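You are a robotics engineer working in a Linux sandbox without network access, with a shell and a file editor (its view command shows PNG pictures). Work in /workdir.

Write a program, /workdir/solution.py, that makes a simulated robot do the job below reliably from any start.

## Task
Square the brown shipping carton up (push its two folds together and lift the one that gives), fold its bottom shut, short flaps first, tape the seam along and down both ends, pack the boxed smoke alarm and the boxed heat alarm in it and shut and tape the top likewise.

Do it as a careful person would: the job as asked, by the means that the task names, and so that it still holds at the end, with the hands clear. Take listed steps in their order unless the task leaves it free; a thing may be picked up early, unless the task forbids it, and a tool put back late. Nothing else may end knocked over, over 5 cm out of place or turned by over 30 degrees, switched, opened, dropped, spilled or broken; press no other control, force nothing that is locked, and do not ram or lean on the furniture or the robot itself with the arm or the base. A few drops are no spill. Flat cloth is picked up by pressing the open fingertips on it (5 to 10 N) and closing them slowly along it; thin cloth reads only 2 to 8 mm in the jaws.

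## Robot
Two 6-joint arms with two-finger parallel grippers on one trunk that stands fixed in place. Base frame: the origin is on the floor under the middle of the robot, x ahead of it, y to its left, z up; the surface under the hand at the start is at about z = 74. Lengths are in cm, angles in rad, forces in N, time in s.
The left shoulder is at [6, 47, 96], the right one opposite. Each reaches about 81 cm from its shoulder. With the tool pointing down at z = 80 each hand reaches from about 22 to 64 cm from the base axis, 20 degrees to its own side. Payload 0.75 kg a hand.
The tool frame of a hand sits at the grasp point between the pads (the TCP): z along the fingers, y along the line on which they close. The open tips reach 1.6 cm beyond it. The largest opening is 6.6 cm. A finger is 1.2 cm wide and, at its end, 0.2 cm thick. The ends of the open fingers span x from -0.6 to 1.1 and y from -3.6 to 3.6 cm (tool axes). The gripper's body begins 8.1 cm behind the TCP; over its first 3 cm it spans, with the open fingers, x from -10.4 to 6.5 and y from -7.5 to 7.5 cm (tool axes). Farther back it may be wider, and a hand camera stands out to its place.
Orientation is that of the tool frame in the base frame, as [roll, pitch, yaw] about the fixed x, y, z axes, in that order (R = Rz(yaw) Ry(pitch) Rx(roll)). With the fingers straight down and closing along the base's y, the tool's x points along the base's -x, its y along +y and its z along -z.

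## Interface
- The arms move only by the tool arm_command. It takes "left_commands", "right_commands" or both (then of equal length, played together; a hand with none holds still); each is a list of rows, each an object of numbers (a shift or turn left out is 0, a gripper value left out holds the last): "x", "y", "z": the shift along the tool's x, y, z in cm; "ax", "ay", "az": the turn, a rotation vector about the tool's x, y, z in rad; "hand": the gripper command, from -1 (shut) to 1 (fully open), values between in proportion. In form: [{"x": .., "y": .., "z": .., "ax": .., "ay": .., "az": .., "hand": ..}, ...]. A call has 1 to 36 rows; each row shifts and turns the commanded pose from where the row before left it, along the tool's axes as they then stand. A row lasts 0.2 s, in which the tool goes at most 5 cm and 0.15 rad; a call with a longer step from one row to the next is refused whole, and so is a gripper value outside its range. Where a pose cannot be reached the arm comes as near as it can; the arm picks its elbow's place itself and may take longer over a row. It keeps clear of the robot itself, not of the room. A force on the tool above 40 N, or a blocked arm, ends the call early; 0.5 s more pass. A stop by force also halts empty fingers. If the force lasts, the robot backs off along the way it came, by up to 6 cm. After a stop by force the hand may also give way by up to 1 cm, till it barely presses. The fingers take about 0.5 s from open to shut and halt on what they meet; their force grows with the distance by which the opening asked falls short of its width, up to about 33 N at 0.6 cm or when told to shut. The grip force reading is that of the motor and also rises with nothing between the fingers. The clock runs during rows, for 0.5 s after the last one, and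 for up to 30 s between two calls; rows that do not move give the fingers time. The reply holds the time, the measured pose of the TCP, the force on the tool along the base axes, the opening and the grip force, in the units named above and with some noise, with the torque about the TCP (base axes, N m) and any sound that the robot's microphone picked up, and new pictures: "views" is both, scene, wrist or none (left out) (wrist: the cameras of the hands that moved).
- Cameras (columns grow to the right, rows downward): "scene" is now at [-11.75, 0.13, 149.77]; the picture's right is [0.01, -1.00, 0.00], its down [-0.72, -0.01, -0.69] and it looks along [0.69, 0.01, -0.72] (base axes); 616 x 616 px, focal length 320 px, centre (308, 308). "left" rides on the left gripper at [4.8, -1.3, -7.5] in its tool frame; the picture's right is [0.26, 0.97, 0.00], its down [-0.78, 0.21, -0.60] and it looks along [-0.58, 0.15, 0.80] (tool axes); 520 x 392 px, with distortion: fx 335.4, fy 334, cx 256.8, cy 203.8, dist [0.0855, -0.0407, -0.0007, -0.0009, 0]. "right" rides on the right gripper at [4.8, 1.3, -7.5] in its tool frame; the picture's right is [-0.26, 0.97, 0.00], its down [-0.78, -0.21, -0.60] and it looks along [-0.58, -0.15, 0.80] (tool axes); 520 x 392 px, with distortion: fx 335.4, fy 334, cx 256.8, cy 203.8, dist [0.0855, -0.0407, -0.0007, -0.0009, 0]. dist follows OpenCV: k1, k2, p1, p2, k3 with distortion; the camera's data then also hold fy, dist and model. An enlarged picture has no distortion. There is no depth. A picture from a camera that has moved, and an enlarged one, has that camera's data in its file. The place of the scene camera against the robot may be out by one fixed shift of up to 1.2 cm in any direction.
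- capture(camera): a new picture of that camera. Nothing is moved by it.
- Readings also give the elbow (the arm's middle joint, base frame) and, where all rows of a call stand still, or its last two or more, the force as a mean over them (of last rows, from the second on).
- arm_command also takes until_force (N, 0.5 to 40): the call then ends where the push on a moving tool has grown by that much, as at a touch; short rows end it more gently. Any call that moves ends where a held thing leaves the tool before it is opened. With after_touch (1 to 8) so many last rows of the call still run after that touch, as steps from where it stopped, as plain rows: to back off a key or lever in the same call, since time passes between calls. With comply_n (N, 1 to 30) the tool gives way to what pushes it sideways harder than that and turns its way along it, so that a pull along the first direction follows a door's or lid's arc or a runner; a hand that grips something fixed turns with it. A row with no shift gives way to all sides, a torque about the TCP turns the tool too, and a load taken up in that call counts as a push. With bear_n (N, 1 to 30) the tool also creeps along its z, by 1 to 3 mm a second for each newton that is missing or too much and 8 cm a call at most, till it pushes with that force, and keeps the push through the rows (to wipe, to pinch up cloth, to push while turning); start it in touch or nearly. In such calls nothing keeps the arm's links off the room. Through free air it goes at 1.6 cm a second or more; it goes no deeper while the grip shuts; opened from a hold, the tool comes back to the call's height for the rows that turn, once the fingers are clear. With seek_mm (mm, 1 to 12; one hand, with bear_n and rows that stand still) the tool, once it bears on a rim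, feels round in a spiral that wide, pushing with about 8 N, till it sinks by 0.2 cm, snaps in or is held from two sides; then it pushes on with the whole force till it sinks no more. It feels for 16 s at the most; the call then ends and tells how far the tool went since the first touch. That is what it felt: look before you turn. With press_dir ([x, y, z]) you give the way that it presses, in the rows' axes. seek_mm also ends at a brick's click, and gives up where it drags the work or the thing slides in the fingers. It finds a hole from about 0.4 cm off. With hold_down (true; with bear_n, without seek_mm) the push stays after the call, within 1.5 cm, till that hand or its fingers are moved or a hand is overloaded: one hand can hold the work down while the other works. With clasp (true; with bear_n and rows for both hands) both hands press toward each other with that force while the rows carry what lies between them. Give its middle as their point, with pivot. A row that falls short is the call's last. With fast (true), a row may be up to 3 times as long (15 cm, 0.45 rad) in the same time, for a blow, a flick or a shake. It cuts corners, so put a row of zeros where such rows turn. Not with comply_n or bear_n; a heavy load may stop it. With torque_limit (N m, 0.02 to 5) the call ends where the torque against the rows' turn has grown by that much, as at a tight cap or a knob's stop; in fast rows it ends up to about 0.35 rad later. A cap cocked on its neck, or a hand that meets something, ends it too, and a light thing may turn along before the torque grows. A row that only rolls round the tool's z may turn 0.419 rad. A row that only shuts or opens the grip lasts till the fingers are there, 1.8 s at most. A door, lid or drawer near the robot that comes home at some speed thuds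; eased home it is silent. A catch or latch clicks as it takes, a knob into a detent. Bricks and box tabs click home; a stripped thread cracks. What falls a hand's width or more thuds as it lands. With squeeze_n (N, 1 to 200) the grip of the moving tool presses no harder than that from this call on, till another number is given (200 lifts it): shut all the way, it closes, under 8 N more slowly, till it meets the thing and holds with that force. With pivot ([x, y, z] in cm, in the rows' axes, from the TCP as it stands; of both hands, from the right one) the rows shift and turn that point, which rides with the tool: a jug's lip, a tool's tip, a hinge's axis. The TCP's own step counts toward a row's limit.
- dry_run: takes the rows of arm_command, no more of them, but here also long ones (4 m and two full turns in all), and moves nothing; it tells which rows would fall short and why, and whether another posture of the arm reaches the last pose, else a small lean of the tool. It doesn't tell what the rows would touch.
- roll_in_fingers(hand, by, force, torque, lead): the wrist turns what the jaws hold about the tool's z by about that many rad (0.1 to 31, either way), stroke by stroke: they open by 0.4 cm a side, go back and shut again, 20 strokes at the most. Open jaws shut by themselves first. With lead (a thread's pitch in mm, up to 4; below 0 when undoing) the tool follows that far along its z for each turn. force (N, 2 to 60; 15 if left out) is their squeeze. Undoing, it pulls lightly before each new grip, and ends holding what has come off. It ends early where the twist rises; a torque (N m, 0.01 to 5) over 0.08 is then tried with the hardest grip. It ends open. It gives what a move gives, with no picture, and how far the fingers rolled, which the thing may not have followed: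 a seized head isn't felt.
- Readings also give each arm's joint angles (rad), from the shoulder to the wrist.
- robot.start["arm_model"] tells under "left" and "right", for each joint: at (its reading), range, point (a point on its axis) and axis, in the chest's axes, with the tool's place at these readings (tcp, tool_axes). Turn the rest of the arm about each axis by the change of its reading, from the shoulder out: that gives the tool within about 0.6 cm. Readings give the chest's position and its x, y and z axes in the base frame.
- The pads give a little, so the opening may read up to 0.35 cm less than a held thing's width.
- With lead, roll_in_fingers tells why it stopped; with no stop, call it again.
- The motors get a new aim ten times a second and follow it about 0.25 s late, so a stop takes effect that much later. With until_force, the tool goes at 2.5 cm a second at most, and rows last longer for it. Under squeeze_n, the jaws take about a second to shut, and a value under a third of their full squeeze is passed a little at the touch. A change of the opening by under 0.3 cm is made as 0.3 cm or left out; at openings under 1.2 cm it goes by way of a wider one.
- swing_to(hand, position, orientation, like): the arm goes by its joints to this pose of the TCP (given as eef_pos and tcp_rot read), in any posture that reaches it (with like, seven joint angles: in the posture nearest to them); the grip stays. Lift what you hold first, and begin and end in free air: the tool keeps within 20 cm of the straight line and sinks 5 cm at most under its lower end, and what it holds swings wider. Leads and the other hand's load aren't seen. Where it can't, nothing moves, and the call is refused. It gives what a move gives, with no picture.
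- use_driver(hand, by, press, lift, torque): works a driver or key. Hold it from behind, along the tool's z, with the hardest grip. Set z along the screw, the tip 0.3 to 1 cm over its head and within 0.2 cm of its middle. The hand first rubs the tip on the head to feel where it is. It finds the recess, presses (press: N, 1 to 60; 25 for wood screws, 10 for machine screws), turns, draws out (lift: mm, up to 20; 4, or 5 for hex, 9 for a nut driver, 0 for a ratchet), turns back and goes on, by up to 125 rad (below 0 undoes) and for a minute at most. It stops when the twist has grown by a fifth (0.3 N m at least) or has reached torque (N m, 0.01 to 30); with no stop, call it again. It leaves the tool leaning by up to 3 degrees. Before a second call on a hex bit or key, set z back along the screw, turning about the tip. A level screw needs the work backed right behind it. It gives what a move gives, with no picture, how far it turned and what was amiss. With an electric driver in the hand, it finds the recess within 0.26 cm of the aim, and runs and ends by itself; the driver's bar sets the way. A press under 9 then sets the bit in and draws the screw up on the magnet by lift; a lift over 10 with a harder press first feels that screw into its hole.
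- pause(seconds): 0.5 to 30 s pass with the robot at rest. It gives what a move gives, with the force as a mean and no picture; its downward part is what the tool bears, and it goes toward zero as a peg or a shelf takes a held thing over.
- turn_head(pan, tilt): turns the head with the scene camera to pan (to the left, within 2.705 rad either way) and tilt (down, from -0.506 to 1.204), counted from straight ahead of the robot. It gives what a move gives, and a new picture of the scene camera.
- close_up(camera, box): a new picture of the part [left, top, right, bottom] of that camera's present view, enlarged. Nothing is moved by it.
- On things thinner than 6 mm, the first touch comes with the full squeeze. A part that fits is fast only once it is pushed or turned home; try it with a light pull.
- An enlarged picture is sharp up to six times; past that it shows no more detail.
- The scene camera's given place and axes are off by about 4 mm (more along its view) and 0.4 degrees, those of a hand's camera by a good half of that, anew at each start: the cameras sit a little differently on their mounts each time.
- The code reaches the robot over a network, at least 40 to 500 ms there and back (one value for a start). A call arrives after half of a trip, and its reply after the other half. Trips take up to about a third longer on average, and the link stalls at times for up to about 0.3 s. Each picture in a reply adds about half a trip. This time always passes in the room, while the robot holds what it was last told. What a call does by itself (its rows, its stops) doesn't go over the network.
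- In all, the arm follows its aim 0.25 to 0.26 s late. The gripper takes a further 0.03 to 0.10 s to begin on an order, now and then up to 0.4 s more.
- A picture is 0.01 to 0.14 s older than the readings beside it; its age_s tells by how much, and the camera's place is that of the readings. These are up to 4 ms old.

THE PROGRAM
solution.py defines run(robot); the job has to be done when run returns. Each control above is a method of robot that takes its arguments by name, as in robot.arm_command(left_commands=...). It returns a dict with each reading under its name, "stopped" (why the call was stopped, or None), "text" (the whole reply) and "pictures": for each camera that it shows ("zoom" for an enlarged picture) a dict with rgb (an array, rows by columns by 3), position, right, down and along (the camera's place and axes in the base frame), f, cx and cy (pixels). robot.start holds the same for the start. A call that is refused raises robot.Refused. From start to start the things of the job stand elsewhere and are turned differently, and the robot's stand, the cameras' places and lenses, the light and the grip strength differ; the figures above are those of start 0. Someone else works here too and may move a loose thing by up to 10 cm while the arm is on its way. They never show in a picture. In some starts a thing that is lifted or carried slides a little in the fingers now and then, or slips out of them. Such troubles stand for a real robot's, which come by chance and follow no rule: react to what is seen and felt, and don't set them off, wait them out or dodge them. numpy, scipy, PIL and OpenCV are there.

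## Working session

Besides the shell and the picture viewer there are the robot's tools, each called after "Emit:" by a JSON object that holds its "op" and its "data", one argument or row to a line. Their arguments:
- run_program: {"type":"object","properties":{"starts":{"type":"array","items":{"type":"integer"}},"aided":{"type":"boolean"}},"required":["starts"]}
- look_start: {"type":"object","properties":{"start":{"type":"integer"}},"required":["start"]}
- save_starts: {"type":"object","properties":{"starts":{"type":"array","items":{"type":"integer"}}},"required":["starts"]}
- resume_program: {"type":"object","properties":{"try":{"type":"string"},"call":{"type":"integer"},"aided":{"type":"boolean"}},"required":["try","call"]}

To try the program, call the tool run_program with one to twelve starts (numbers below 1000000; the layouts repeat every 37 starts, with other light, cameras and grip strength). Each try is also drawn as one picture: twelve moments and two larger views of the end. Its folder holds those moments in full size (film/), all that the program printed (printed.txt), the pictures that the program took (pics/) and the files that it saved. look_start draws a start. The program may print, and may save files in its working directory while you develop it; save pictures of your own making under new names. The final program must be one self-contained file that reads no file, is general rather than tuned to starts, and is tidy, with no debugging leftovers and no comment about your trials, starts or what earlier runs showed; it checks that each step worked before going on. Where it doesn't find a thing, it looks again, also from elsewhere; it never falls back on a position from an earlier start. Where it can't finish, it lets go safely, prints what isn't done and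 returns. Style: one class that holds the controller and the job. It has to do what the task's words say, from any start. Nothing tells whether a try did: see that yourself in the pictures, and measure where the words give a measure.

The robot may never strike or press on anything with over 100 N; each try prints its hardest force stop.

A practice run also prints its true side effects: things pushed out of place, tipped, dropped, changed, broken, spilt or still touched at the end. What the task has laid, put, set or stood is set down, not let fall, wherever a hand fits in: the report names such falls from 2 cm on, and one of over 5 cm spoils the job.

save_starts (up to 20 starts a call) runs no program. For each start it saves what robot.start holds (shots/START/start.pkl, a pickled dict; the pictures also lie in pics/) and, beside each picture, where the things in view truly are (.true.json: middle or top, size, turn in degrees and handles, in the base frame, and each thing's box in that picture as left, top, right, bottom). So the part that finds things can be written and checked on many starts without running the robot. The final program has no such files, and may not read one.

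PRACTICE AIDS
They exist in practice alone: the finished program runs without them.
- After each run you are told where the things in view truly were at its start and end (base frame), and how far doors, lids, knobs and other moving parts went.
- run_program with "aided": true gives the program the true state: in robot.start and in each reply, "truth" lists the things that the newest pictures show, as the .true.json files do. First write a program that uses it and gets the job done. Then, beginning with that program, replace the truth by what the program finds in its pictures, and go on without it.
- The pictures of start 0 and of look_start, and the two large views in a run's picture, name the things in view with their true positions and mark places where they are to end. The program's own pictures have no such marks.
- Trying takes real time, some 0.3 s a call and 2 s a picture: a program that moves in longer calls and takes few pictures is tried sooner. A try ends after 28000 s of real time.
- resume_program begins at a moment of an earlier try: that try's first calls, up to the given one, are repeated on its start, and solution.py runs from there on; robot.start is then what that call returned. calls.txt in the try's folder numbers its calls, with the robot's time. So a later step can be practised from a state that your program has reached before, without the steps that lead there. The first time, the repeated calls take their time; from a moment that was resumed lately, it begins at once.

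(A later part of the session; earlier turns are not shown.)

```bash
cd /workdir && sed -n 1,440p src/e_job.py
```

```text
    # ------------------------------------------------------------------------ the boxes

    @staticmethod
    def on_box(place, grasp, height=0.0, jaw=0.0, weight=BOX_WEIGHT):
        """The aim for a grasp, which is given in the box's frame, with the box that high over the place."""
        return Aim(place.at(*grasp.pos) + height * UP, place.rot @ grasp.rot, jaw, np.r_[weight * UP, 0, 0, 0])

    def before_box(self, place, grasp, height):
        """The open hand drawn back from a grasp along its fingers, until it is that much higher."""
        aim = self.on_box(place, grasp, 0, OPEN, 0)
        return aim.shifted(height * aim.rot[:, 2] / aim.rot[2, 2])

    def other_boxes(self, name):
        return [self.seen[other][1] for other in self.unpacked if other != name]

    def plan_parking(self, box, others, slot):
        """The hand, the grasp and the place in the slot with which a box is moved most easily."""
        plans = []
        for hand, yaw, lean, tilt in product(SIDE, (0, 180), range(-50, 51, 10), (0, -8, 8)):
            grasp = Aim(vec(0, 0, BOX[2] - 1.8), rz(yaw) @ rx(tilt) @ ry(lean) @ DOWN)
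            aim = self.on_box(box, grasp)
            taking = joint_margin(hand, [self.before_box(box, grasp, 9), aim, drawn_in(hand, aim.shifted(12 * UP))])
            if taking < 0:
                continue
            points = outline_at(aim)
            room = min([clearance(points, other, BOX) for other in others] + [points[:, 2].min() - TABLE])
            beyond = points[points[:, 2] < TABLE + 28, 0].max() - max(box.origin[0] + 4, 54)
            for place in (Place(slot, 90), Place(slot, -90)):
                margin = min(taking, joint_margin(hand, [self.on_box(place, grasp, h) for h in (0, 7)]))
                cost = (abs(lean) + 4 * abs(tilt) + 4 * max(beyond, 0) + 40 * max(1.5 - room, 0)
                        + 100 * max(0.4 - margin, 0) + 500 * (margin < 0.1))
                if margin > 0.02:
                    plans.append((cost, hand, grasp, place))
        if not plans:
            raise Trouble("a box is out of reach")
        return min(plans, key=lambda plan: plan[0])[1:]

    def take_box(self, name, box, hand, grasp):
        """Takes a box, aiming by the hand's own camera at the last; gives the place that it had."""
        self.astray.add(name)
        self.travel(**{hand: self.before_box(box, grasp, 9)})
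        place = box
        for _ in range(2):
            self.move(**{hand: self.before_box(place, grasp, 6)})
            self.settle(hand)
            place, share = self.look_from(hand).fit(self.seen[name][0], place)
            self.note("q wrist", box.local(place.origin), place.yaw - box.yaw, share)
            if share < 0.4 or place.distance(box) > 4.5 or abs(place.yaw - box.yaw) > 15:
                raise Trouble(f"the {name} has been moved")
            if place.distance(box) < 2:
                break
        self.move(1.0, **{hand: self.before_box(place, grasp, 4.5)})
        self.settle(hand)
        self.move(1.0, **{hand: self.before_box(place, grasp, 0)})
        self.check_arrival(hand)
        self.grip(hand, BOX[1] - 0.2, lambda: self.carry_box(hand, grasp, place, 14))
        return place

    def carry_box(self, hand, grasp, place, height):
        self.travel(**{hand: drawn_in(hand, self.on_box(place, grasp, height))})
        self.set_down(hand, grasp, place)

    def set_down(self, hand, grasp, place):
        self.move(1.0, **{hand: self.on_box(place, grasp, 1.0)})
        self.settle(hand)
        self.move(0.5, **{hand: self.on_box(place, grasp, -0.3, weight=0)})
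        self.release(hand)
        self.move(2.0, **{hand: self.on_box(place, grasp, 7, OPEN, 0)})

    @staticmethod
    def at_side(hand, box, posture, spot, gap=0.0, push=0.0):
        """The back of a shut finger on a side of a fallen box; the spot is y and z in the box's frame."""
        end = SIDE[hand] * np.sign(sin(box.yaw))
        rot = rz(wrap(box.yaw - 90, 180)) @ leaning(hand, 36, *posture)
        return Aim.touching(box.at(end * (BOX[0] / 2 + gap), *spot), rot, TIP, 0,
                            push * (0.1 * UP - end * box.rot[:, 0]))

    def plan_tipping(self, box, others):
        """How much room the hands have to raise the box's end that is toward y, and their best postures."""
        def room(hand, posture):
            aims = [self.at_side(hand, box, posture, spot, gap) for spot in (*TIPPING, (0, 24)) for gap in (0, 5)]
            points = np.vstack([outline_at(aim, 0) for aim in aims])
            gaps = [clearance(points, other, BOX) for other in others] + [clearance(points, *DECK_BLOCK) - 0.5]
            return min(joint_margin(hand, aims), min(gaps) / 4)

        postures = {hand: max(product((-115, 115), range(-20, 21, 10)), key=partial(room, hand)) for hand in SIDE}
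        return min(room(hand, posture) for hand, posture in postures.items()), postures

    def drag_box(self, name, box, goal, hand):
        """Slides a fallen box, with the hand leaning toward its shoulder as far as suits the arm."""
        def ease(rot):
            return min(self.hovering(hand, box, top, rot, 8), self.hovering(hand, goal, top, rot, 16), 0.15)

        top, halfway = (0, 0, BOX[1]), box.toward(goal, 0.5)
        x, y, _ = halfway.local(SHOULDER[hand])
        rots = [rz(np.degrees(np.arctan2(-y, -x))) @ ry(-lean) @ DOWN for lean in (25, 15, 35, 45)]
        self.drag(name, box, goal, {hand: (top, max(rots, key=ease))}, 2.5)

    def tip_up(self, name, box):
        """Lifts a fallen box by one end, at best its top, so that it swings upright; slides it if it lies awkwardly."""
        for quarter in (0, 90, -90, 180):
            frame = Place(box.origin, box.yaw + quarter)
            room, postures = self.plan_tipping(frame, self.other_boxes(name))
            self.note("q tipping", quarter, room, postures, loud=True)
            if room > 0.12 and abs(sin(frame.yaw)) > 0.6:
                self.bands[name] = 0 if quarter else BAND
                return self.clasp(name, lambda *args: {hand: self.at_side(hand, frame, postures[hand], *args)
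                                                       for hand in SIDE}, TIPPING, 12)
        _, y, z = box.origin
        spot = vec(4, np.copysign(12, y), z) if z > DECK - 1 else vec(38, min(y, 10), z)
        self.drag_box(name, box, Place(spot, 90 * round(box.yaw / 90)), "left" if y > 0 else "right")

    def park(self, name):
        """Stands a box that has been found in the slot on the deck that is farther from the other box."""
        box, others = self.seen[name][1], self.other_boxes(name)
        slot = max(SLOTS, key=lambda slot: sum(np.linalg.norm(slot - other.origin) for other in others))
        hand, grasp, place = self.plan_parking(box, others, slot)
        box = self.take_box(name, box, hand, grasp)
        self.move(2.0, **{hand: drawn_in(hand, self.on_box(box, grasp, DECK + 3 - box.origin[2]))})
        self.carry_box(hand, grasp, place, 3)
        self.go_home(hand)
        self.astray.remove(name)

    def park_boxes(self):
        """Sees to it that the boxes that are not yet packed stand in the slots, out of the way of the carton."""
        def is_parked(box):
            return abs(sin(box.yaw)) > 0.95 and min(np.linalg.norm(box.origin - slot) for slot in SLOTS) < 3

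        def turn_of(name):
            x, _, z = boxes[name].origin
            return z < DECK - 1, name in fallen, x

        for _ in range(9):
            fallen = {name: box for name in self.unpacked if (box := self.find_fallen(name))}
            boxes = {name: fallen.get(name) or self.find_box(name) for name in self.unpacked}
            waiting = [name for name, box in boxes.items() if name in fallen or not is_parked(box)]
            if not waiting:
                return
            name = min(waiting, key=turn_of)
            if name in fallen:
                self.tip_up(name, boxes[name])
            else:
                self.park(name)
        raise Trouble("the boxes could not be set aside")

    def is_packed(self, name):
        """Whether the colour of a box's top shows inside the open carton."""
        self.centre("top")
        tops = self.carton.level(TABLE + 2 * BOARD + BOX[2])
        view = self.look(tops.origin, 18)
        spots = tops.origin + cuboid(range(-8, 9), range(-11, 12), [0]) @ tops.rot.T
        self.note("packed", name, np.sum(view.sample(view.evidence[BOXES[name]], spots) > 0.5))
        return np.sum(view.sample(view.evidence[BOXES[name]], spots) > 0.5) > 8

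    def measure_box(self, name, grasp):
        """How a box sits in the right hand, which took it with that grasp."""
        view = self.look(self.aim["right"].pos - 3 * UP, 13)
        held, share = view.fit_grasp(self.seen[name][0], self.measured("right"), grasp)
        self.note("box held", held.pos - grasp.pos, np.degrees(rotvec(held.rot @ grasp.rot.T)), share)
        if share < 0.2 or held.steps_to(grasp, 1.8, 0.15) > 1:
            raise Trouble(f"the {name} has slid in the fingers")
        return held

    def pack_box(self, name, along, grasp):
        """Stands a box in the carton, that far along the seam from its middle."""
        if self.is_packed(name):
            return
        self.park_boxes()
        box = self.seen[name][1]
        box = Place(box.origin, wrap(box.yaw - 90, 180) + 90)
        entry, place = (Place(self.carton.at(0, y, 0), self.carton.yaw + 90).level(TABLE + 2 * BOARD)
                        for y in (min(0.7 * along, 0), along))
        box = self.take_box(name, box, "right", grasp)
        self.move(2.0, right=self.on_box(box, grasp, 14))
        self.travel(right=self.on_box(entry, grasp, 22.7))
        grasp = self.measure_box(name, grasp)
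        self.confirm("carton")
        self.move(1.5, right=[self.on_box(entry, grasp, 14), self.on_box(place, grasp, 12)])
        self.settle("right")
        self.note("over", self.tool_point("right", np.zeros(3)))
        self.set_down("right", grasp, place)
        self.move(right=self.on_box(entry, grasp, 18, OPEN, 0))
        self.go_home("right")
        if not self.is_packed(name):
            raise Trouble(f"the {name} is not in the carton")

    def pack(self):
        self.persist(self.spread_long_flaps)
        self.persist(self.park_boxes)
        for along, offset, lean in ((5.7, 0, 20), (-5.7, 1.7, 0)):
            name = max(self.unpacked, key=lambda name: self.seen[name][1].origin[0])
            grasp = Aim(vec(offset, 0, BOX[2] - 1.5), rz(-90) @ leaning("right", lean))
            self.persist(self.pack_box, name, along, grasp, tries=8)
            self.unpacked.remove(name)
            self.astray.discard(name)

    # ------------------------------------------------------------------------ squaring up

    def drag_flat(self, flat, angle, goal):
        """Slides the flat carton with both hands, which turns it too, or else with the one that reaches it."""
        def reaches(hand, spot, rot):
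            return self.hovering(hand, flat, spot, rot, 14) > 0.1

        contacts = {hand: ((-2, 11 * side - 1, 1.3), leaning(hand, 30)) for hand, side in SIDE.items()}
        if not all(reaches(hand, *contacts[hand]) for hand in SIDE):
            contacts = {hand: ((-2, -1, 1.3), rot) for hand, (spot, rot) in contacts.items()
                        if reaches(hand, spot, rot)}
        if not contacts:
            raise Trouble("the flat carton is out of reach")
        self.drag("carton", flat, goal, contacts, 2.5 + WIDTH * sin(angle))

    def lay_out(self):
        """Brings the carton, unless it is well open, to where both hands get at its folds."""
        goal = Place(vec(38, max(-12, self.gun_home.origin[1] + 37.5), TABLE), 0)
        for _ in range(7):
            tube, angle = self.find_tube()
            if angle > 35 or tube.distance(goal) < 2 + angle / 4 and abs(tube.yaw) < 5 + angle / 4:
                return tube, angle
            self.drag_flat(tube, angle, goal)
        raise Trouble("the flat carton could not be laid out")

    @staticmethod
    def at_fold(hand, fold, across, height, force=(0, 0, 0), lean=27):
        """Shut fingertips that far from the left fold and over the table."""
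        return Aim.touching(fold.at(0, -across, height), fold.rot @ leaning(hand, lean), UPPER_CORNER, 0,
                            fold.rot @ vec(*force))

    def flank(self, tube):
        """Stands the fingertips on the table beside both folds; gives the place of the left ones."""
        def both(height):
            return {"left": self.at_fold("left", fold, -0.8, height),
                    "right": self.at_fold("right", fold, FLAT + 2, height)}

        fold = Place(tube.at(0, FLAT / 2, 0), tube.yaw)
        self.travel(**both(16))
        self.move(2.0, **both(1.3))
        self.settle(*SIDE)
        self.confirm("carton")
        self.touch_down(*SIDE)
        return Place(fold.at(0, fold.local(self.tool_point("left", UPPER_CORNER))[1], 0), fold.yaw)

    def break_open(self, fold, rise):
        """Pushes the folds together and lifts the right one; the tip meets it `rise` over the table."""
        def both(press, right):
            return {"left": self.at_fold("left", fold, 0, stop, press), "right": self.at_fold("right", fold, *right)}

        def tip(hand):
            return fold.local(self.tool_point(hand, UPPER_CORNER))[2]

        def swung(angle, radius, push=0):
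            return both((0, -push / 2, -5), (LENGTH + radius * cos(angle), level + BOARD + radius * sin(angle),
                                             (0, push, 0), min(45, 20 + 0.7 * angle)))

        stop, level = tip("left"), tip("right") - 1.2 * sin(27)
        height = level + rise
        for _ in range(4):
            self.move(0.6, right=[self.at_fold("right", fold, FLAT + gap, height) for gap in (3.2, 1.4)])
            error = tip("right") - level - rise
            self.note("q approach", error)
            if abs(error) < 0.08:
                break
            height -= 0.8 * error
        self.move(0.6, right=self.at_fold("right", fold, FLAT, height, (0, 2, 0)))
        self.move(**both((0, -10, -6), (FLAT - 0.5, height, (0, 18, 0))))
        self.note("q pushed", stop, level, tip("left"), tip("right"))
        self.move(0.4, right=self.at_fold("right", fold, FLAT - 0.6, level + 3.2, (0, 18, 0)))
        self.move_both([swung(20, 17, 8), swung(35, 16.5), swung(50, 16.3), swung(60, 16.3)], 1.0)
        self.note("swung", fold.local(self.tool_point("right", UPPER_CORNER)))
        if self.find_tube()[1] < 2 * AJAR:
            raise Trouble("the carton did not open")
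        self.move(1.5, right=[self.at_fold("right", fold, LENGTH + r * cos(a), r * sin(a), lean=45)
                              for a, r in ((48, 17.5), (35, 17.5), (22, 17.8), (14, 19), (18, 22))])

    @staticmethod
    def astride(fold, angle, jaw=2.6, push=0.0, press=0.0):
        """The right jaws astride the corner that was the right fold, with the walls at that angle."""
        lean = min(45, 90 - angle / 2)
        outward = vec(sin(angle), -cos(angle))
        closing = vec(-cos(lean), sin(lean))
        corner = vec(LENGTH, BOARD) + WIDTH * vec(cos(angle), sin(angle))
        face = corner + BOARD * outward
        if lean < 90 - angle:
            normal, offset = closing, closing @ face + jaw / 2
        else:
            normal, offset = outward, outward @ (face + closing * jaw / 2)
        across, height = np.linalg.solve([vec(0, 1), normal], [corner[1] + BOARD - closing[1] * jaw / 2, offset])
        return Aim.touching(fold.at(0, -across, height), fold.rot @ rx(lean) @ DOWN, TIP, jaw,
                            fold.rot @ vec(0, push, -press))

    def bend_square(self, fold, angle):
        """Swings the walls well past upright, so that they spring back to it.

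        Up to upright the left hand keeps the carton from sliding, then the right one by pressing on it.
        """
        def swung(angles):
            return [self.astride(fold, a, push=np.interp(a, [angle, angle + 15, 50, 90], [0, 7, 7, 4])) for a in angles]

        beside = self.astride(fold, angle).shifted(fold.rot @ vec(0, -1.3, 0))
        self.travel(right=beside.shifted(-9 * beside.rot[:, 2]))
        self.move(1.0, right=[beside, self.astride(fold, angle)])
        self.note("bend in", self.miss("right"))
        self.move(1.5, right=swung(np.linspace(angle, 60, 8)[1:]))
        self.note("bend 60", self.miss("right"), fold.local(self.tool_point("left", UPPER_CORNER)))
        self.move(left=self.at_fold("left", fold, 0, 0.9, (0, 0, -5), 49))
        self.move(1.0, right=swung(range(65, 86, 5)))
        self.note("bend 85", self.miss("right"), fold.local(self.tool_point("left", UPPER_CORNER)))
        fold = Place(fold.at(0, fold.local(self.tool_point("left", UPPER_CORNER))[1], 0), fold.yaw)
        widening = [self.astride(fold, 92, jaw, push=4) for jaw in (3.4, 4.2, 5)]
        self.move(0.7, right=[self.astride(fold, 90, push=4)] + widening)
        self.note("bend open", self.miss("right"), fold.local(self.tool_point("left", UPPER_CORNER)))
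        self.move(right=self.astride(fold, 92, 5, push=4, press=14))
        self.note("bend pressed", self.miss("right"), fold.local(self.tool_point("left", UPPER_CORNER)))
        if self.miss("right")[2] > 1.3:
            raise Trouble("a fingertip is caught in the fold")
        self.move(left=[self.at_fold("left", fold, *point, lean=49) for point in ((-0.3, 1), (-4, 3), (-9, 25))])
        self.go_home("left")
        self.note("bend alone", self.miss("right"))
        self.move(1.5, right=[self.astride(fold, a, 5, press=np.interp(a, [95, 120], [14, 4]))
                              for a in range(97, 138, 5)])
        self.note("bent", self.miss("right"))
        self.reply = self.robot.pause(seconds=3)
        self.move(1.5, right=[self.astride(fold, a, 5, press=2) for a in range(132, 86, -5)])
        self.lift(8, "right")
        self.go_home("right")

    def square_up(self):
        tube, angle = self.lay_out()
        if angle < 75:
            fold = self.flank(tube)
            if angle < 2 * AJAR:
                self.break_open(fold, next(self.rises))
                angle = AJAR
            self.lift(12, "right")
            tube, _ = self.find_tube((tube, angle))
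            self.bend_square(Place(tube.at(0, FLAT / 2, 0), tube.yaw), angle)
            tube, angle = self.find_tube((tube, 88))
        if abs(angle - 90) > 15:
            raise Trouble("the carton did not stay square")

    # ------------------------------------------------------------------------ turning the carton

    def tumble(self, start, first, end):
        """Clasps the end walls at `start` and stands the carton at the work place with that end up.

        On the way the hands, and with them the carton, pitch about the seam's line from the angle `first`.
        """
        def clasping(stage, gap=0.0, push=0.0):
            place, pitch = stage
            return {hand: Aim.touching(place.at(0, side * (END + gap), 0),
                                       place.rot @ ry(pitch) @ leaning(hand, 75, 180), UPPER_CORNER, jaw,
                                       place.rot @ vec(0, -side * push, 0.04 * push))
                    for hand, side in SIDE.items()}

        height, last, jaw = CLASPS[end]
        aloft = WORK.level(TABLE + 19.5 if first != last else height + 3)
        way = [(start, first), (start.raised(3), first)]
        way += [(aloft, pitch) for pitch in np.linspace(first, last, 1 + abs(last - first) // 5)]
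        self.clasp("carton", clasping, way + [(WORK.level(height + rise), last) for rise in (1, -0.3)], 12)
        self.carton = WORK

    def stand_up(self):
        """Stands the lying tube on end, its bottom flaps up."""
        tube, angle = self.find_tube()
        self.tumble(Place(tube.at(0, WIDTH / 2 * (1 - cos(angle)), FLANK), tube.yaw), -90, "bottom")

    def turn_over(self):
        self.slide(WORK, "bottom")
        self.tumble(self.carton.raised(-8.7), 90, "top")

    def centre(self, end):
        """Sees to it that the open carton stands at the work place."""
        height, pitch, _ = CLASPS[end]
        for _ in range(3):
            self.find_carton(end, is_open=True)
            if self.carton.distance(WORK) < 3 and abs(self.carton.yaw) < 9:
                return
            self.tumble(self.carton.level(height), pitch, end)
        raise Trouble("the carton could not be put in place")

    @staticmethod
    def at_corners(place, gap=0.0, push=0.0):
        """Each hand's open fingertips either side of one of two opposite corners."""
        twist, aims = 24, {}
        for hand, side in SIDE.items():
            middle = side * vec(FLANK + gap - OPEN / 2 * cos(twist), END + gap - OPEN / 2 * sin(twist), 0)
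            aims[hand] = Aim.touching(place.at(*middle) - 2.2 * UP, place.rot @ rz(-twist) @ leaning(hand, 26),
                                      UPPER_CORNER, OPEN, -push * place.rot @ unit(middle * vec(0.5, 1, 0)))
        return aims

    def slide(self, goal, end):
        """Slides and turns the carton on the table."""
        goal = goal.level(HINGES[end])
        for leeway in (1, 1, 1.3, 1.6, 2, 2):
            self.find_carton(end)
            start = self.carton
            if start.distance(goal) < 1.5 * leeway and abs(start.yaw - goal.yaw) < 4.5 * leeway:
                return
            self.travel(**self.at_corners(start.raised(4), 2))
            self.move(2.0, **self.at_corners(start, 1.5))
            self.confirm("carton")
            shares = np.linspace(0, 1, 2 + int(abs(goal.yaw - start.yaw) / 5))
            self.move(1.0, **self.at_corners(start))
            self.move_both([self.at_corners(start.toward(goal, share), 0, 3) for share in shares], 1.2)
            self.note("slide moved", *[goal.local(self.tool_point(hand, UPPER_CORNER)) for hand in SIDE])
            self.move_both([self.at_corners(goal), self.at_corners(goal, 1.5)], 1.0)
            self.carton = goal
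            self.move(**self.at_corners(self.carton.raised(4), 2))
            self.go_home(*SIDE)
        raise Trouble("the carton could not be turned on the table")

    # ------------------------------------------------------------------------ folding

    @staticmethod
    def on_flap(hinge, angle, radius, off=0.0):
        """Distance from the carton's middle and height of a point on a flap's outer face."""
        off += BOARD / 2
        return hinge - radius * sin(angle) + off * cos(angle), radius * cos(angle) + off * sin(angle)

    def fold_short_flaps(self, limit):
        """Creases both and leaves the open right jaws on them, a finger on each; gives their way out."""
        carton, lane, hinge = self.carton, 4.5, LENGTH / 2 + BOARD / 2

        def right(angle, radius, tip, lean, push=0.0, off=0.0):
            along, height = self.on_flap(hinge, angle, radius, off)
            return Aim.touching(carton.at(lane, -along, height), carton.rot @ rx(lean) @ DOWN, tip, OPEN,
                                carton.rot @ vec(0, push * cos(angle), -push * sin(angle)))

        def by_tip(angle, push=0.0, off=0.0):
            return right(angle, 6.5, vec(0, -3.4, 1.6), np.interp(angle, [0, 100], [42, 20]), push, off + 0.1)

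        def by_rim(angle, push=0.0):
            return right(angle, FLAP, vec(0, -4.55, -1.0), np.interp(angle, [50, 95], [40, 22]), push)

        def pair(angle, off=0.0):
            push = 0 if off else np.interp(angle, [0, 15], [0, 3])
            left = self.on_flap(hinge, angle, np.interp(angle, [0, 90], [6.3, 4.8]), off + 0.7 * cos(angle) ** 2)
            return {"left": Aim.touching(carton.at(lane, *left), carton.rot @ leaning("left", 45), vec(0.4, 0, 1.6), 0,
                                         carton.rot @ vec(0, -push * cos(angle), -push * sin(angle))),
                    "right": by_tip(angle, push, off)}
```

```bash
cd /workdir && sed -n 440,900p src/e_job.py
```

```text
                    "right": by_tip(angle, push, off)}

        self.travel(**{hand: aim.shifted(8 * UP) for hand, aim in pair(0, 4).items()})
        self.move(**pair(0, 4))
        self.settle(*SIDE)
        self.confirm("carton")
        self.move_both([pair(angle) for angle in np.linspace(0, 95, 16)], 1.5)
        self.note("short")
        self.move(1.5, right=[by_tip(80), by_tip(65), by_tip(50), by_tip(50, off=3), by_rim(50).shifted(2 * UP)])
        self.settle("right")
        self.note("released")
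        self.move(1.0, right=[by_rim(angle, np.interp(angle, [50, 90, 97], [0, 2.5, 5]))
                              for angle in np.linspace(50, limit, 7)])
        self.move(left=[Aim.touching(carton.at(*point), carton.rot @ leaning("left", 45), TIP)
                        for point in ((lane, 11, 4), (lane, 16, 12))])
        self.note("wedge", carton.local(self.tool_point("right", vec(0, 3.4, 1.6))))
        return [by_rim(limit).shifted(carton.rot @ vec(0, *shift)) for shift in ((0, 1.5), (0, 4), (-5, 13))]

    def on_long_flap(self, hand, angle, radius, along, off):
        """A point on the near flap for the left hand, or on the far one for the right, toward the hand's end."""
        across, height = self.on_flap(FLANK - BOARD / 2, angle, radius, off)
        return self.carton.at(-SIDE[hand] * across, SIDE[hand] * along, BOARD + height)

    def pinching(self, hand, grasp, angle, jaw=0.0, back=0.0):
        """A grasp of a long flap is given by how far along the seam it is, and by the hand's lean and roll."""
        along, lean, roll = grasp
        rot = self.carton.rot @ leaning(hand, lean, roll, SIDE[hand] * angle)
        return Aim(self.on_long_flap(hand, angle, 7.3, along, -BOARD / 2) - back * rot[:, 2], rot, jaw)

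    def crease(self, grasp, angles, *hands):
        """Takes long flaps between the pads at the first angle and bends them through the others."""
        def at(*args):
            return {hand: self.pinching(hand, grasp, *args) for hand in hands}

        self.travel(**{hand: aim.shifted(5 * UP) for hand, aim in at(angles[0], 6, 7).items()})
        self.move(**at(angles[0], 6, 5))
        self.settle(*hands)
        if len(hands) == 2:
            self.confirm("carton")
        self.move(1.5, **at(angles[0], 6))
        self.play({hand: [aim] * 3 for hand, aim in at(angles[0]).items()})
        self.note("pinched", [self.opening(hand) for hand in hands])
        if not all(0.12 < self.opening(hand) < 0.6 for hand in hands):
            raise Trouble("a long flap was missed")
        self.move_both([at(angle) for angle in angles], 1.2)

    def spread_long_flaps(self):
        """Bends them outward, so that they stand in the way of neither a box nor the short flaps."""
        grasp = 7, 30, 0
        self.centre("top")
        self.crease(grasp, (0, -7, -15, -22, -15, -9), *SIDE)
        self.play({hand: [self.pinching(hand, grasp, -9, 3)] * 3 for hand in SIDE})
        self.move(2.0, **{hand: self.pinching(hand, grasp, -9, 3, 6) for hand in SIDE})
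        self.go_home(*SIDE)
        self.note("spread")

    def fold_long_flap(self, hand, withdrawal=None):
        """Folds the hand's flap and leaves the hand on it.

        A flap that is merely pushed takes the light carton along. So it is bent between the pads,
        and then pressed down by the outer finger while the inner one stands before its rim.
        """
        carton, side = self.carton, SIDE[hand]
        grasp = 10.3, 64, 90 - 90 * side

        def pressing(angle, forward_lean, jaw, push):
            rot = carton.rot @ leaning(hand, *grasp[1:], side * forward_lean)
            return Aim.touching(self.on_long_flap(hand, angle, 6.1, 9.1, 0), rot,
                                TIP + side * vec(0.6, -jaw / 2, 0), jaw, -push * UP)

        self.crease(grasp, range(-5, 61, 5), hand)
        self.note("long creased")
        self.move(1.0, **{hand: [pressing(61, 56, 1.3, 2), pressing(63, 40, 2.4, 3), pressing(66, 20, 3.8, 4),
                                 pressing(74, 0, 4.4, 4)]})
        self.note("long", carton.local(self.tool_point(hand, TIP)))
        if withdrawal:
            self.move(1.5, right=withdrawal)
        self.move(0.7, **{hand: [pressing(82, -6, 4.4, 6), pressing(90, -10, 4.4, 8)]})
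        self.move(0.4, **{hand: [pressing(90, -10, jaw, 8) for jaw in (3.4, 2.4, 1.3)]})
        self.note("long shut", carton.local(self.tool_point(hand, TIP)))
        if self.miss(hand)[2] > 1.2:
            raise Trouble("a long flap did not go down")

    def fold_shut(self, end):
        """Leaves the long flaps ajar, as they spring back, with the short ones under them."""
        self.centre(end)
        self.fold_long_flap("left", self.fold_short_flaps(102 if end == "bottom" else 97))
        self.fold_long_flap("right")
        self.lift(12, *SIDE)
        self.go_home(*SIDE)
        bend = self.find_carton(end)
        self.note("folded", bend)
        if bend < 30:
            raise Trouble("the flaps did not stay folded")

    # ------------------------------------------------------------------------ taping

    @staticmethod
    def gun_aim(place, height=0.0, jaw=0.0, weight=GUN_WEIGHT):
        """The right hand on the handle of the gun, which is that high over the place."""
        return Aim.touching(place.at(*GUN_MIDDLE) + height * UP, place.rot @ GUN_GRASP.rot,
                            (GUN_MIDDLE - GUN_GRASP.pos) @ GUN_GRASP.rot, jaw, weight * UP)

    def within_reach(self, gun):
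        """The gun turned about its handle by as little as keeps the arm off its limits and off the robot's body."""
        handle = gun.at(*GUN_GRASP.pos)
        for twist in (0, 6, 12, 18, -6, -12, -18):
            place = Place(handle + rz(twist) @ (gun.origin - handle), gun.yaw + twist)
            aims = [self.gun_aim(place, height) for height in (0, 7, 30)]
            x, y, _ = aims[0].pos - HAND * aims[0].rot[:, 2]
            if joint_margin("right", aims) > 0.12 and (x > WRIST_ROOM[0] or y < WRIST_ROOM[1]):
                return place
        return None

    @staticmethod
    def on_butt(place, side, yaw, angle, pitch, height=0.0, jaw=0.0):
        """The right hand on the end of the handle, which is raised about the gun's tip by that angle."""
        spot = place.at(GUN_TIP - GUN_SPAN * cos(angle), side * GUN_GRASP.pos[1],
                        GUN_MIDDLE[2] * cos(angle) + GUN_SPAN * sin(angle) + height)
        return Aim(spot, place.rot @ ry(pitch) @ rz(yaw) @ DOWN, jaw, np.r_[GUN_WEIGHT * sin(angle) * UP, 0, 0, 0])

    def relay_gun(self, gun, side):
        """Lifts the gun so that it hangs, turns it, and lays it down in its place; side is -1 if it is upside down."""
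        def taking(yaw, pitch, twist):
            return partial(self.on_butt, gun.raised(0 if side > 0 else -HANDLE_DIP), side, yaw + twist, pitch=pitch)

        def laying(yaw, twist, angle, height=0.0, jaw=0.0):
            home = Place(self.gun_home.origin, self.gun_home.yaw + twist)
            return self.on_butt(home, 1, yaw + 90 - 90 * side, angle, np.interp(angle, [0, 90], [15, -30]), height, jaw)

        def lay_down():
            """The pads keep the gun from hanging straight, so the hand first swings its tip well forward."""
            self.travel(right=laying(yaw, home_twist, 15, 31))
            self.travel(right=laying(yaw, home_twist, 90, 7))
            self.move(1.0, right=laying(yaw, home_twist, 90, 1.5))
            self.touch_down("right")
            self.move(1.5, right=[laying(yaw, home_twist, angle) for angle in range(84, 0, -5)])
            self.touch_down("right")
            self.release("right", 5.5)
            self.move(2.0, right=laying(yaw, home_twist, 0, 20, 5.5))
            self.go_home("right")

        def ease(option):
            yaw, pitch, twist, home_twist = option
            at = taking(yaw, pitch, twist)
            up = [at(0)] + [drawn_in("right", at(0, height=height)) for height in (18, 36)]
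            down = [laying(yaw, home_twist, *stage) for stage in ((15, 31), (90,), (60,), (30,), (0,))]
            room = min(clearance(outline_at(up[0]), *block) for block in (DECK_BLOCK, ARM_BLOCK))
            gap = clearance(outline_at(up[0]), Place(gun.at(6, 0, 0), gun.yaw), GUN_BODY)
            margin = min(joint_margin("right", up), joint_margin("right", down), room / 10, gap / 4, 0.3)
            return margin - (abs(pitch) / 3 + abs(twist) + abs(home_twist)) / 200

        options = product((0, 180), (0, -20, 12, 20, 27), (0, -12, 12), (0, -15, 15))
        yaw, pitch, twist, home_twist = max(options, key=ease)
        self.note("relay", yaw, pitch, twist, home_twist, ease((yaw, pitch, twist, home_twist)), loud=True)
        at = taking(yaw, pitch, twist)
        self.astray.add("tape gun")
        self.travel(right=drawn_in("right", at(0, height=20, jaw=5.5)))
        self.move(right=at(0, height=7, jaw=5.5))
        self.settle("right")
        self.confirm("tape gun")
        self.move(1.0, right=at(0, jaw=5.5))
        self.settle("right")
        self.grip("right", HANDLE, lay_down)
        self.move(1.5, right=drawn_in("right", at(0, height=34)))
        self.note("hanging")
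        lay_down()

    def topple_gun(self, gun):
        """Pushes over a gun that stands on its roll, toward the free part of the table."""
        def way(lean, yaw):
            return [Aim.touching(gun.at(3.5, side * y, z), gun.rot @ rx(side * lean) @ rz(yaw) @ DOWN, TIP, 0)
                    for y, z in ((-7, 22), (-6, 8), (-2.5, 8), (5, 9.5), (5, 22))]

        side = np.sign(gun.local(GUN_LANE.toward(self.gun_home, 0.5).origin)[1])
        ways = [way(*option) for option in product((25, 12, 0), (0, 180))]
        hover, *push = max(ways, key=lambda way: min(joint_margin("right", way), 0.15))
        self.travel(right=hover)
        self.move(1.2, right=push)
        self.go_home("right")

    def ready_gun(self):
        """Sees to it that the gun lies the right way up and can be taken; gives its place."""
        for _ in range(4):
            fallen = self.find_fallen("tape gun")
            gun = fallen or self.find_gun()
            if not fallen and self.within_reach(gun):
                return gun
            if self.seen["tape gun"][0] in STANDING_GUNS:
                self.topple_gun(gun)
            else:
                self.relay_gun(gun, -1 if fallen else 1)
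        raise Trouble("the tape gun lies so that it cannot be taken")

    def take_gun(self, gun):
        place = self.within_reach(gun)
        self.astray.add("tape gun")
        hover, grasp = (self.gun_aim(place, height, 5.5, 0) for height in (7, 0))
        self.travel(right=hover.shifted(14 * UP))
        self.move(right=hover)
        self.settle("right")
        self.confirm("tape gun")
        self.move(1.0, right=grasp)
        self.settle("right")
        self.grip("right", HANDLE, self.return_gun)
        self.gun_grasp = GUN_GRASP
        self.move(1.0, right=self.gun_aim(place, 6))
        self.move(right=self.gun_aim(place, 30))

    def return_gun(self):
        """Lowers the gun well away from the other things, if the wrist allows, and carries it low to its place."""
        place = self.within_reach(self.gun_home) or self.gun_home
        lane = GUN_LANE if joint_margin("right", [self.gun_aim(low, 9) for low in (GUN_LANE, place)]) > 0 else place
        self.travel(right=self.gun_aim(lane, 30))
        self.move(2.5, right=[self.gun_aim(lane, 9), self.gun_aim(place, 9), self.gun_aim(place, 3)])
        self.settle("right")
        self.move(0.5, right=self.gun_aim(place, 0.6 + self.gun_grasp.pos[2] - GUN_GRASP.pos[2]))
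        self.touch_down("right")
        self.release("right", 5.5)
        self.move(2.0, right=self.aim["right"].shifted(20 * UP))
        self.go_home("right")
        self.astray.remove("tape gun")

    @property
    def roller(self):
        return (GUN_ROLLER - self.gun_grasp.pos) @ self.gun_grasp.rot

    def rolling(self, along, height, tilt, force=(0, 0), frame=None):
        """The gun upright, tilted forward by `tilt`, its roller at that point of the seam's plane."""
        frame = frame or self.carton
        gun = frame.rot @ rx(-tilt) @ -np.eye(3)[::-1]
        push = frame.rot @ vec(0, *force)
        give = GUN_GIVE * (push @ gun[:, 1]) * gun[:, 1]
        spot = frame.at(GUN_DRIFT * (END + along), along, height)
        aim = Aim.touching(spot + give, gun @ self.gun_grasp.rot, self.roller, 0, push)
        weight = np.r_[GUN_WEIGHT * UP, np.cross(gun @ (GUN_MIDDLE - self.gun_grasp.pos), GUN_WEIGHT * UP) / 100]
        return aim._replace(wrench=aim.wrench + weight)

    def measure_gun(self):
        """Holds the gun upright and edge on to the camera, and sees how it sits in the fingers."""
        self.gun_grasp = GUN_GRASP._replace(rot=ry(-GUN_SAG) @ GUN_GRASP.rot)
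        self.travel(right=self.rolling(0, 0, 0, frame=Place(vec(38, -40, TABLE + 14), 51)))
        view = self.look(self.aim["right"].pos - 4 * UP, 21)
        self.gun_grasp, share = view.fit_grasp(gun_shape, self.measured("right"), self.gun_grasp)
        self.note("gun held", self.gun_grasp.pos, np.degrees(rotvec(self.gun_grasp.rot @ GUN_GRASP.rot.T)), share)
        sag = np.degrees(np.linalg.norm(rotvec(self.gun_grasp.rot @ GUN_GRASP.rot.T)))
        if share < 0.25 or sag > 13 or np.linalg.norm(self.gun_grasp.pos - GUN_GRASP.pos) > 1.6:
            raise Trouble("the tape gun has slid in the fingers")

    def roll(self, *legs, speed=0.8, limit=2.8):
        """Rolls through the legs; gives how far the roller ends from the last one (along, height)."""
        self.move(speed, right=[self.rolling(*leg) for leg in legs])
        aim = self.aim["right"]
        miss = (self.tool_point("right", self.roller) - aim.pos - aim.rot @ self.roller) @ self.carton.rot
        self.note("roll", np.round(legs[-1][:3], 1), miss)
        if np.linalg.norm(miss) > limit:
            raise Trouble("the roller left its track")
        return miss[1:]

    def hold_from_side(self):
        def aim(x, y, z, push=0):
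            return Aim.touching(self.carton.at(x, y, z), self.carton.rot @ rz(120) @ leaning("right", 40),
                                LOWER_CORNER, 0, -push * UP)

        self.lift(3, "left")
        self.move(left=self.aim["left"].shifted(self.carton.rot @ vec(0, 8, 6)))
        self.travel(left=aim(7, 9, 9))
        self.move(1.5, left=[aim(6, 4, 3), aim(6, 4, 0.6), aim(6, 4, 0.6, 12)])

    def stick_tape(self):
        """Sticks the tape low on the first end wall, which takes it only near its middle; gives the roller's place."""
        start, middle = self.rolling(-END - ROLLER - 3, 3, 0), self.carton
        self.travel(right=start.shifted(vec(-3, -10, 0)))
        self.move(2.0, right=start)
        self.heard.clear()
        for lane in (0, 0.9, -0.9):
            self.carton, wall, press = Place(middle.at(lane, 0, 0), middle.yaw), -END - ROLLER, (8, 0)
            self.move(2.0, right=self.rolling(wall - 2, TAIL, -5))
            self.settle("right", limit=4)
            wall += self.roll((wall, TAIL, -5), (wall, TAIL, -5, press))[0]
            wall += self.roll((wall, TAIL, -5, press), (wall, -1.5, -5, press))[0]
            if self.heard[-2:] == ["rip", "rip"]:
                return wall
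            self.note("lane", lane, loud=True)
            self.roll((wall - 1, -1.5, -5), (wall - 3, -1.5, -5))
        raise Trouble("the tape did not stick to the first end wall")

    def roll_up(self, wall):
        """Rolls up the first end wall and over its edge; gives the roller's place there."""
        for height in np.arange(0, 3.7, 0.4):
            if self.roll((wall, height, -5, (8, 0)), limit=7)[0] > 2:
                break
        self.heard.clear()
        top = ROLLER + 1.5 * BOARD
        top += self.roll((wall + 3.2, height, -5), (wall + 3.2, top, -5, (0, -8)))[1]
        return wall + END + ROLLER, top

    def roll_over(self, edge, top):
        """Rolls on until the roller has dropped over the far edge; gives the wall's place and the roller's lag.

        The tape's pull and the friction of the joints hold it up by that much more than usual.
        """
        levels = [0.0]
        for beyond in (-1.5, *np.arange(-0.7, 3, 0.5)):
            tilt = np.interp(beyond, [-1.5, -0.7], [50, 56])
            ahead, above = self.roll((edge + beyond, top, tilt, (0, -8)), limit=4.5)
            if above < -1.1 or levels[-1] - 0.2 < above < max(levels) - 0.7:
                self.note("far edge")
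                return edge + beyond + ahead - 0.75, max(above + 1.5, -0.3)
            levels.append(above)
        raise Trouble("the roller did not get to the end of the seam")

    def roll_down(self, wall, brink):
        """Rolls down the far wall from the height of its brink, and tilts the gun back until its blade cuts.

        The roller is drawn clear of the edge before it presses, or it would climb back over it.
        """
        tail, push = self.ending
        press, rips = (-push, 0), self.heard.count("rip")
        wall += self.roll((wall + 0.5, brink + 0.4, 58, (0, -8)), (wall, brink - 0.9, 62, (-4, -3)),
                          (wall, brink - 1.8, 65, press))[0]
        if "snap" in self.heard:
            raise Trouble("the tape broke")
        for low in brink + tail - vec(0, 0.8, 1.6):
            miss = self.roll((wall, low, 65, press))
            if self.heard.count("rip") > rips + 1:
                break
        wall, low = vec(wall, low) + miss * vec(1, -1)
        self.heard.clear()
        for tilt in (56, *range(48, 20, -4)):
            self.roll((wall, low, tilt, (-5, 0)), limit=4)
            if "snap" in self.heard:
                break
        self.roll((wall + 1, low, tilt), (wall + 3, low, tilt), (wall + 3, 6, 30), speed=1.5)

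    def lay_tape(self):
        """Lays one strip. The gun droops in the pads as it tilts, and does so further once the roller hangs free."""
        self.measure_gun()
        middle, top = self.roll_up(self.stick_tape())
        top += self.roll((middle - 3, top, -5, (1, -8)))[1]
        self.note("on top")
        self.hold_from_side()
        droop = self.roll((middle + 5, top, 17, (1, -8)), (middle + 9, top, 35, (1, -8)))[1]
        wall, lag = self.roll_over(middle + END, top + droop)
        self.roll_down(wall, top - ROLLER - BOARD + 2 * droop - 1.8 * lag)

    def hold_shut(self, end):
        """Presses both long flaps down with the open left fingertips, near the end of the seam.

        If one finger misses its flap, the other one shoves the carton toward it.
        """
        def aim(height, push=0.0):
            return Aim.touching(carton.at(self.gaps[end], 7.5, 0.6 + height), carton.rot @ leaning("left", 35),
                                LOWER_CORNER, OPEN, -push * UP)

        carton = self.carton
        self.travel(left=aim(12))
        self.move(left=aim(7.5))
        self.settle("left")
        self.confirm("carton")
        self.move(1.2, left=[aim(5), aim(2.5, 5), aim(0, 9), aim(0, 12)])
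        self.note("held shut", self.carton.local(self.tool_point("left", LOWER_CORNER)))
        self.find_carton(end)
        shove = carton.local(self.carton.origin)[0]
        if abs(shove) > 1:
            self.gaps[end] += np.copysign(0.4, shove)
            raise Trouble("a long flap was not pressed down")

    def tape(self, end):
        if end not in self.taped:
            self.slide(TAPING, end)
            self.hold_shut(end)
            self.take_gun(self.ready_gun())
            self.lay_tape()
            self.taped.add(end)
            self.lift(5, "left")
            self.go_home("left")
            self.move(right=self.rolling(0, 8, 30))
            self.return_gun()
        if not self.shows_tape(end):
            self.taped.remove(end)
            self.ending = next(self.endings)
            raise Trouble("the tape has a gap or ends short")
        self.tidy_gun()

    def tidy_gun(self):
        """Makes sure that the gun lies as it did at first."""
        for tries_left in (2, 1, 0):
            gun = self.ready_gun()
            if gun.distance(self.gun_home) < 3.5 and abs(wrap(gun.yaw - self.gun_home.yaw)) < 22:
                return
            if tries_left:
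                self.take_gun(gun)
                self.return_gun()
        raise Trouble("the tape gun is not back in its place")

    def shows_tape(self, end):
        """Whether tape, more orange than the board beside it, shows all along the seam and down the near end wall."""
        def orange(lanes, y, z):
            return np.median(view.sample(view.tint, np.array([self.carton.at(x, y, z) for x in lanes])) @ vec(0, 1, 1))

        self.find_carton(end)
        view = self.look(self.carton.origin, 18)
        strip = [(y, 1.5 * BOARD) for y in np.arange(-11, 11.1, 0.5)] + [(END, -z) for z in np.arange(1.1, 6.2, 0.5)]
        contrast = [orange((-1, 0, 1), *spot) - orange((-7, -6, -5, 5, 6, 7), *spot) for spot in strip]
        self.note("taped", sliding_window_view(contrast, 4).max(axis=1).min())
        return sliding_window_view(contrast, 4).max(axis=1).min() > 0.17

    # ------------------------------------------------------------------------ the job

    def get_ready(self):
        for hand in SIDE:
            self.swing(hand, self.reading(hand).shifted(UP))
        self.go_home(*SIDE)
        self.calibrate()
        self.gun_home = self.find_gun()

    def steps(self):
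        return [("getting ready", lambda: self.persist(self.get_ready)),
                ("setting the boxes aside", lambda: self.persist(self.park_boxes, tries=8)),
                ("squaring the carton up", lambda: self.persist(self.square_up, tries=8)),
                ("standing the carton bottom up", lambda: self.persist(self.stand_up)),
                ("folding the bottom shut", lambda: self.persist(self.fold_shut, "bottom")),
                ("taping the bottom", lambda: self.persist(self.tape, "bottom", tries=8)),
                ("turning the carton over", lambda: self.persist(self.turn_over)),
                ("packing the alarms", self.pack),
                ("folding the top shut", lambda: self.persist(self.fold_shut, "top")),
                ("taping the top", lambda: self.persist(self.tape, "top", tries=8))]

    def run(self):
        steps = self.steps()
        for index, (_, step) in enumerate(steps):
            try:
                step()
            except (Trouble, self.robot.Refused) as trouble:
                print(f"Not done, because {trouble}: " + ", ".join(name for name, _ in steps[index:]) + ".")
                with suppress(Trouble, self.robot.Refused):
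                    self.clear_hands()
                return


def run(robot):
    CartonPacker(robot).run()
```

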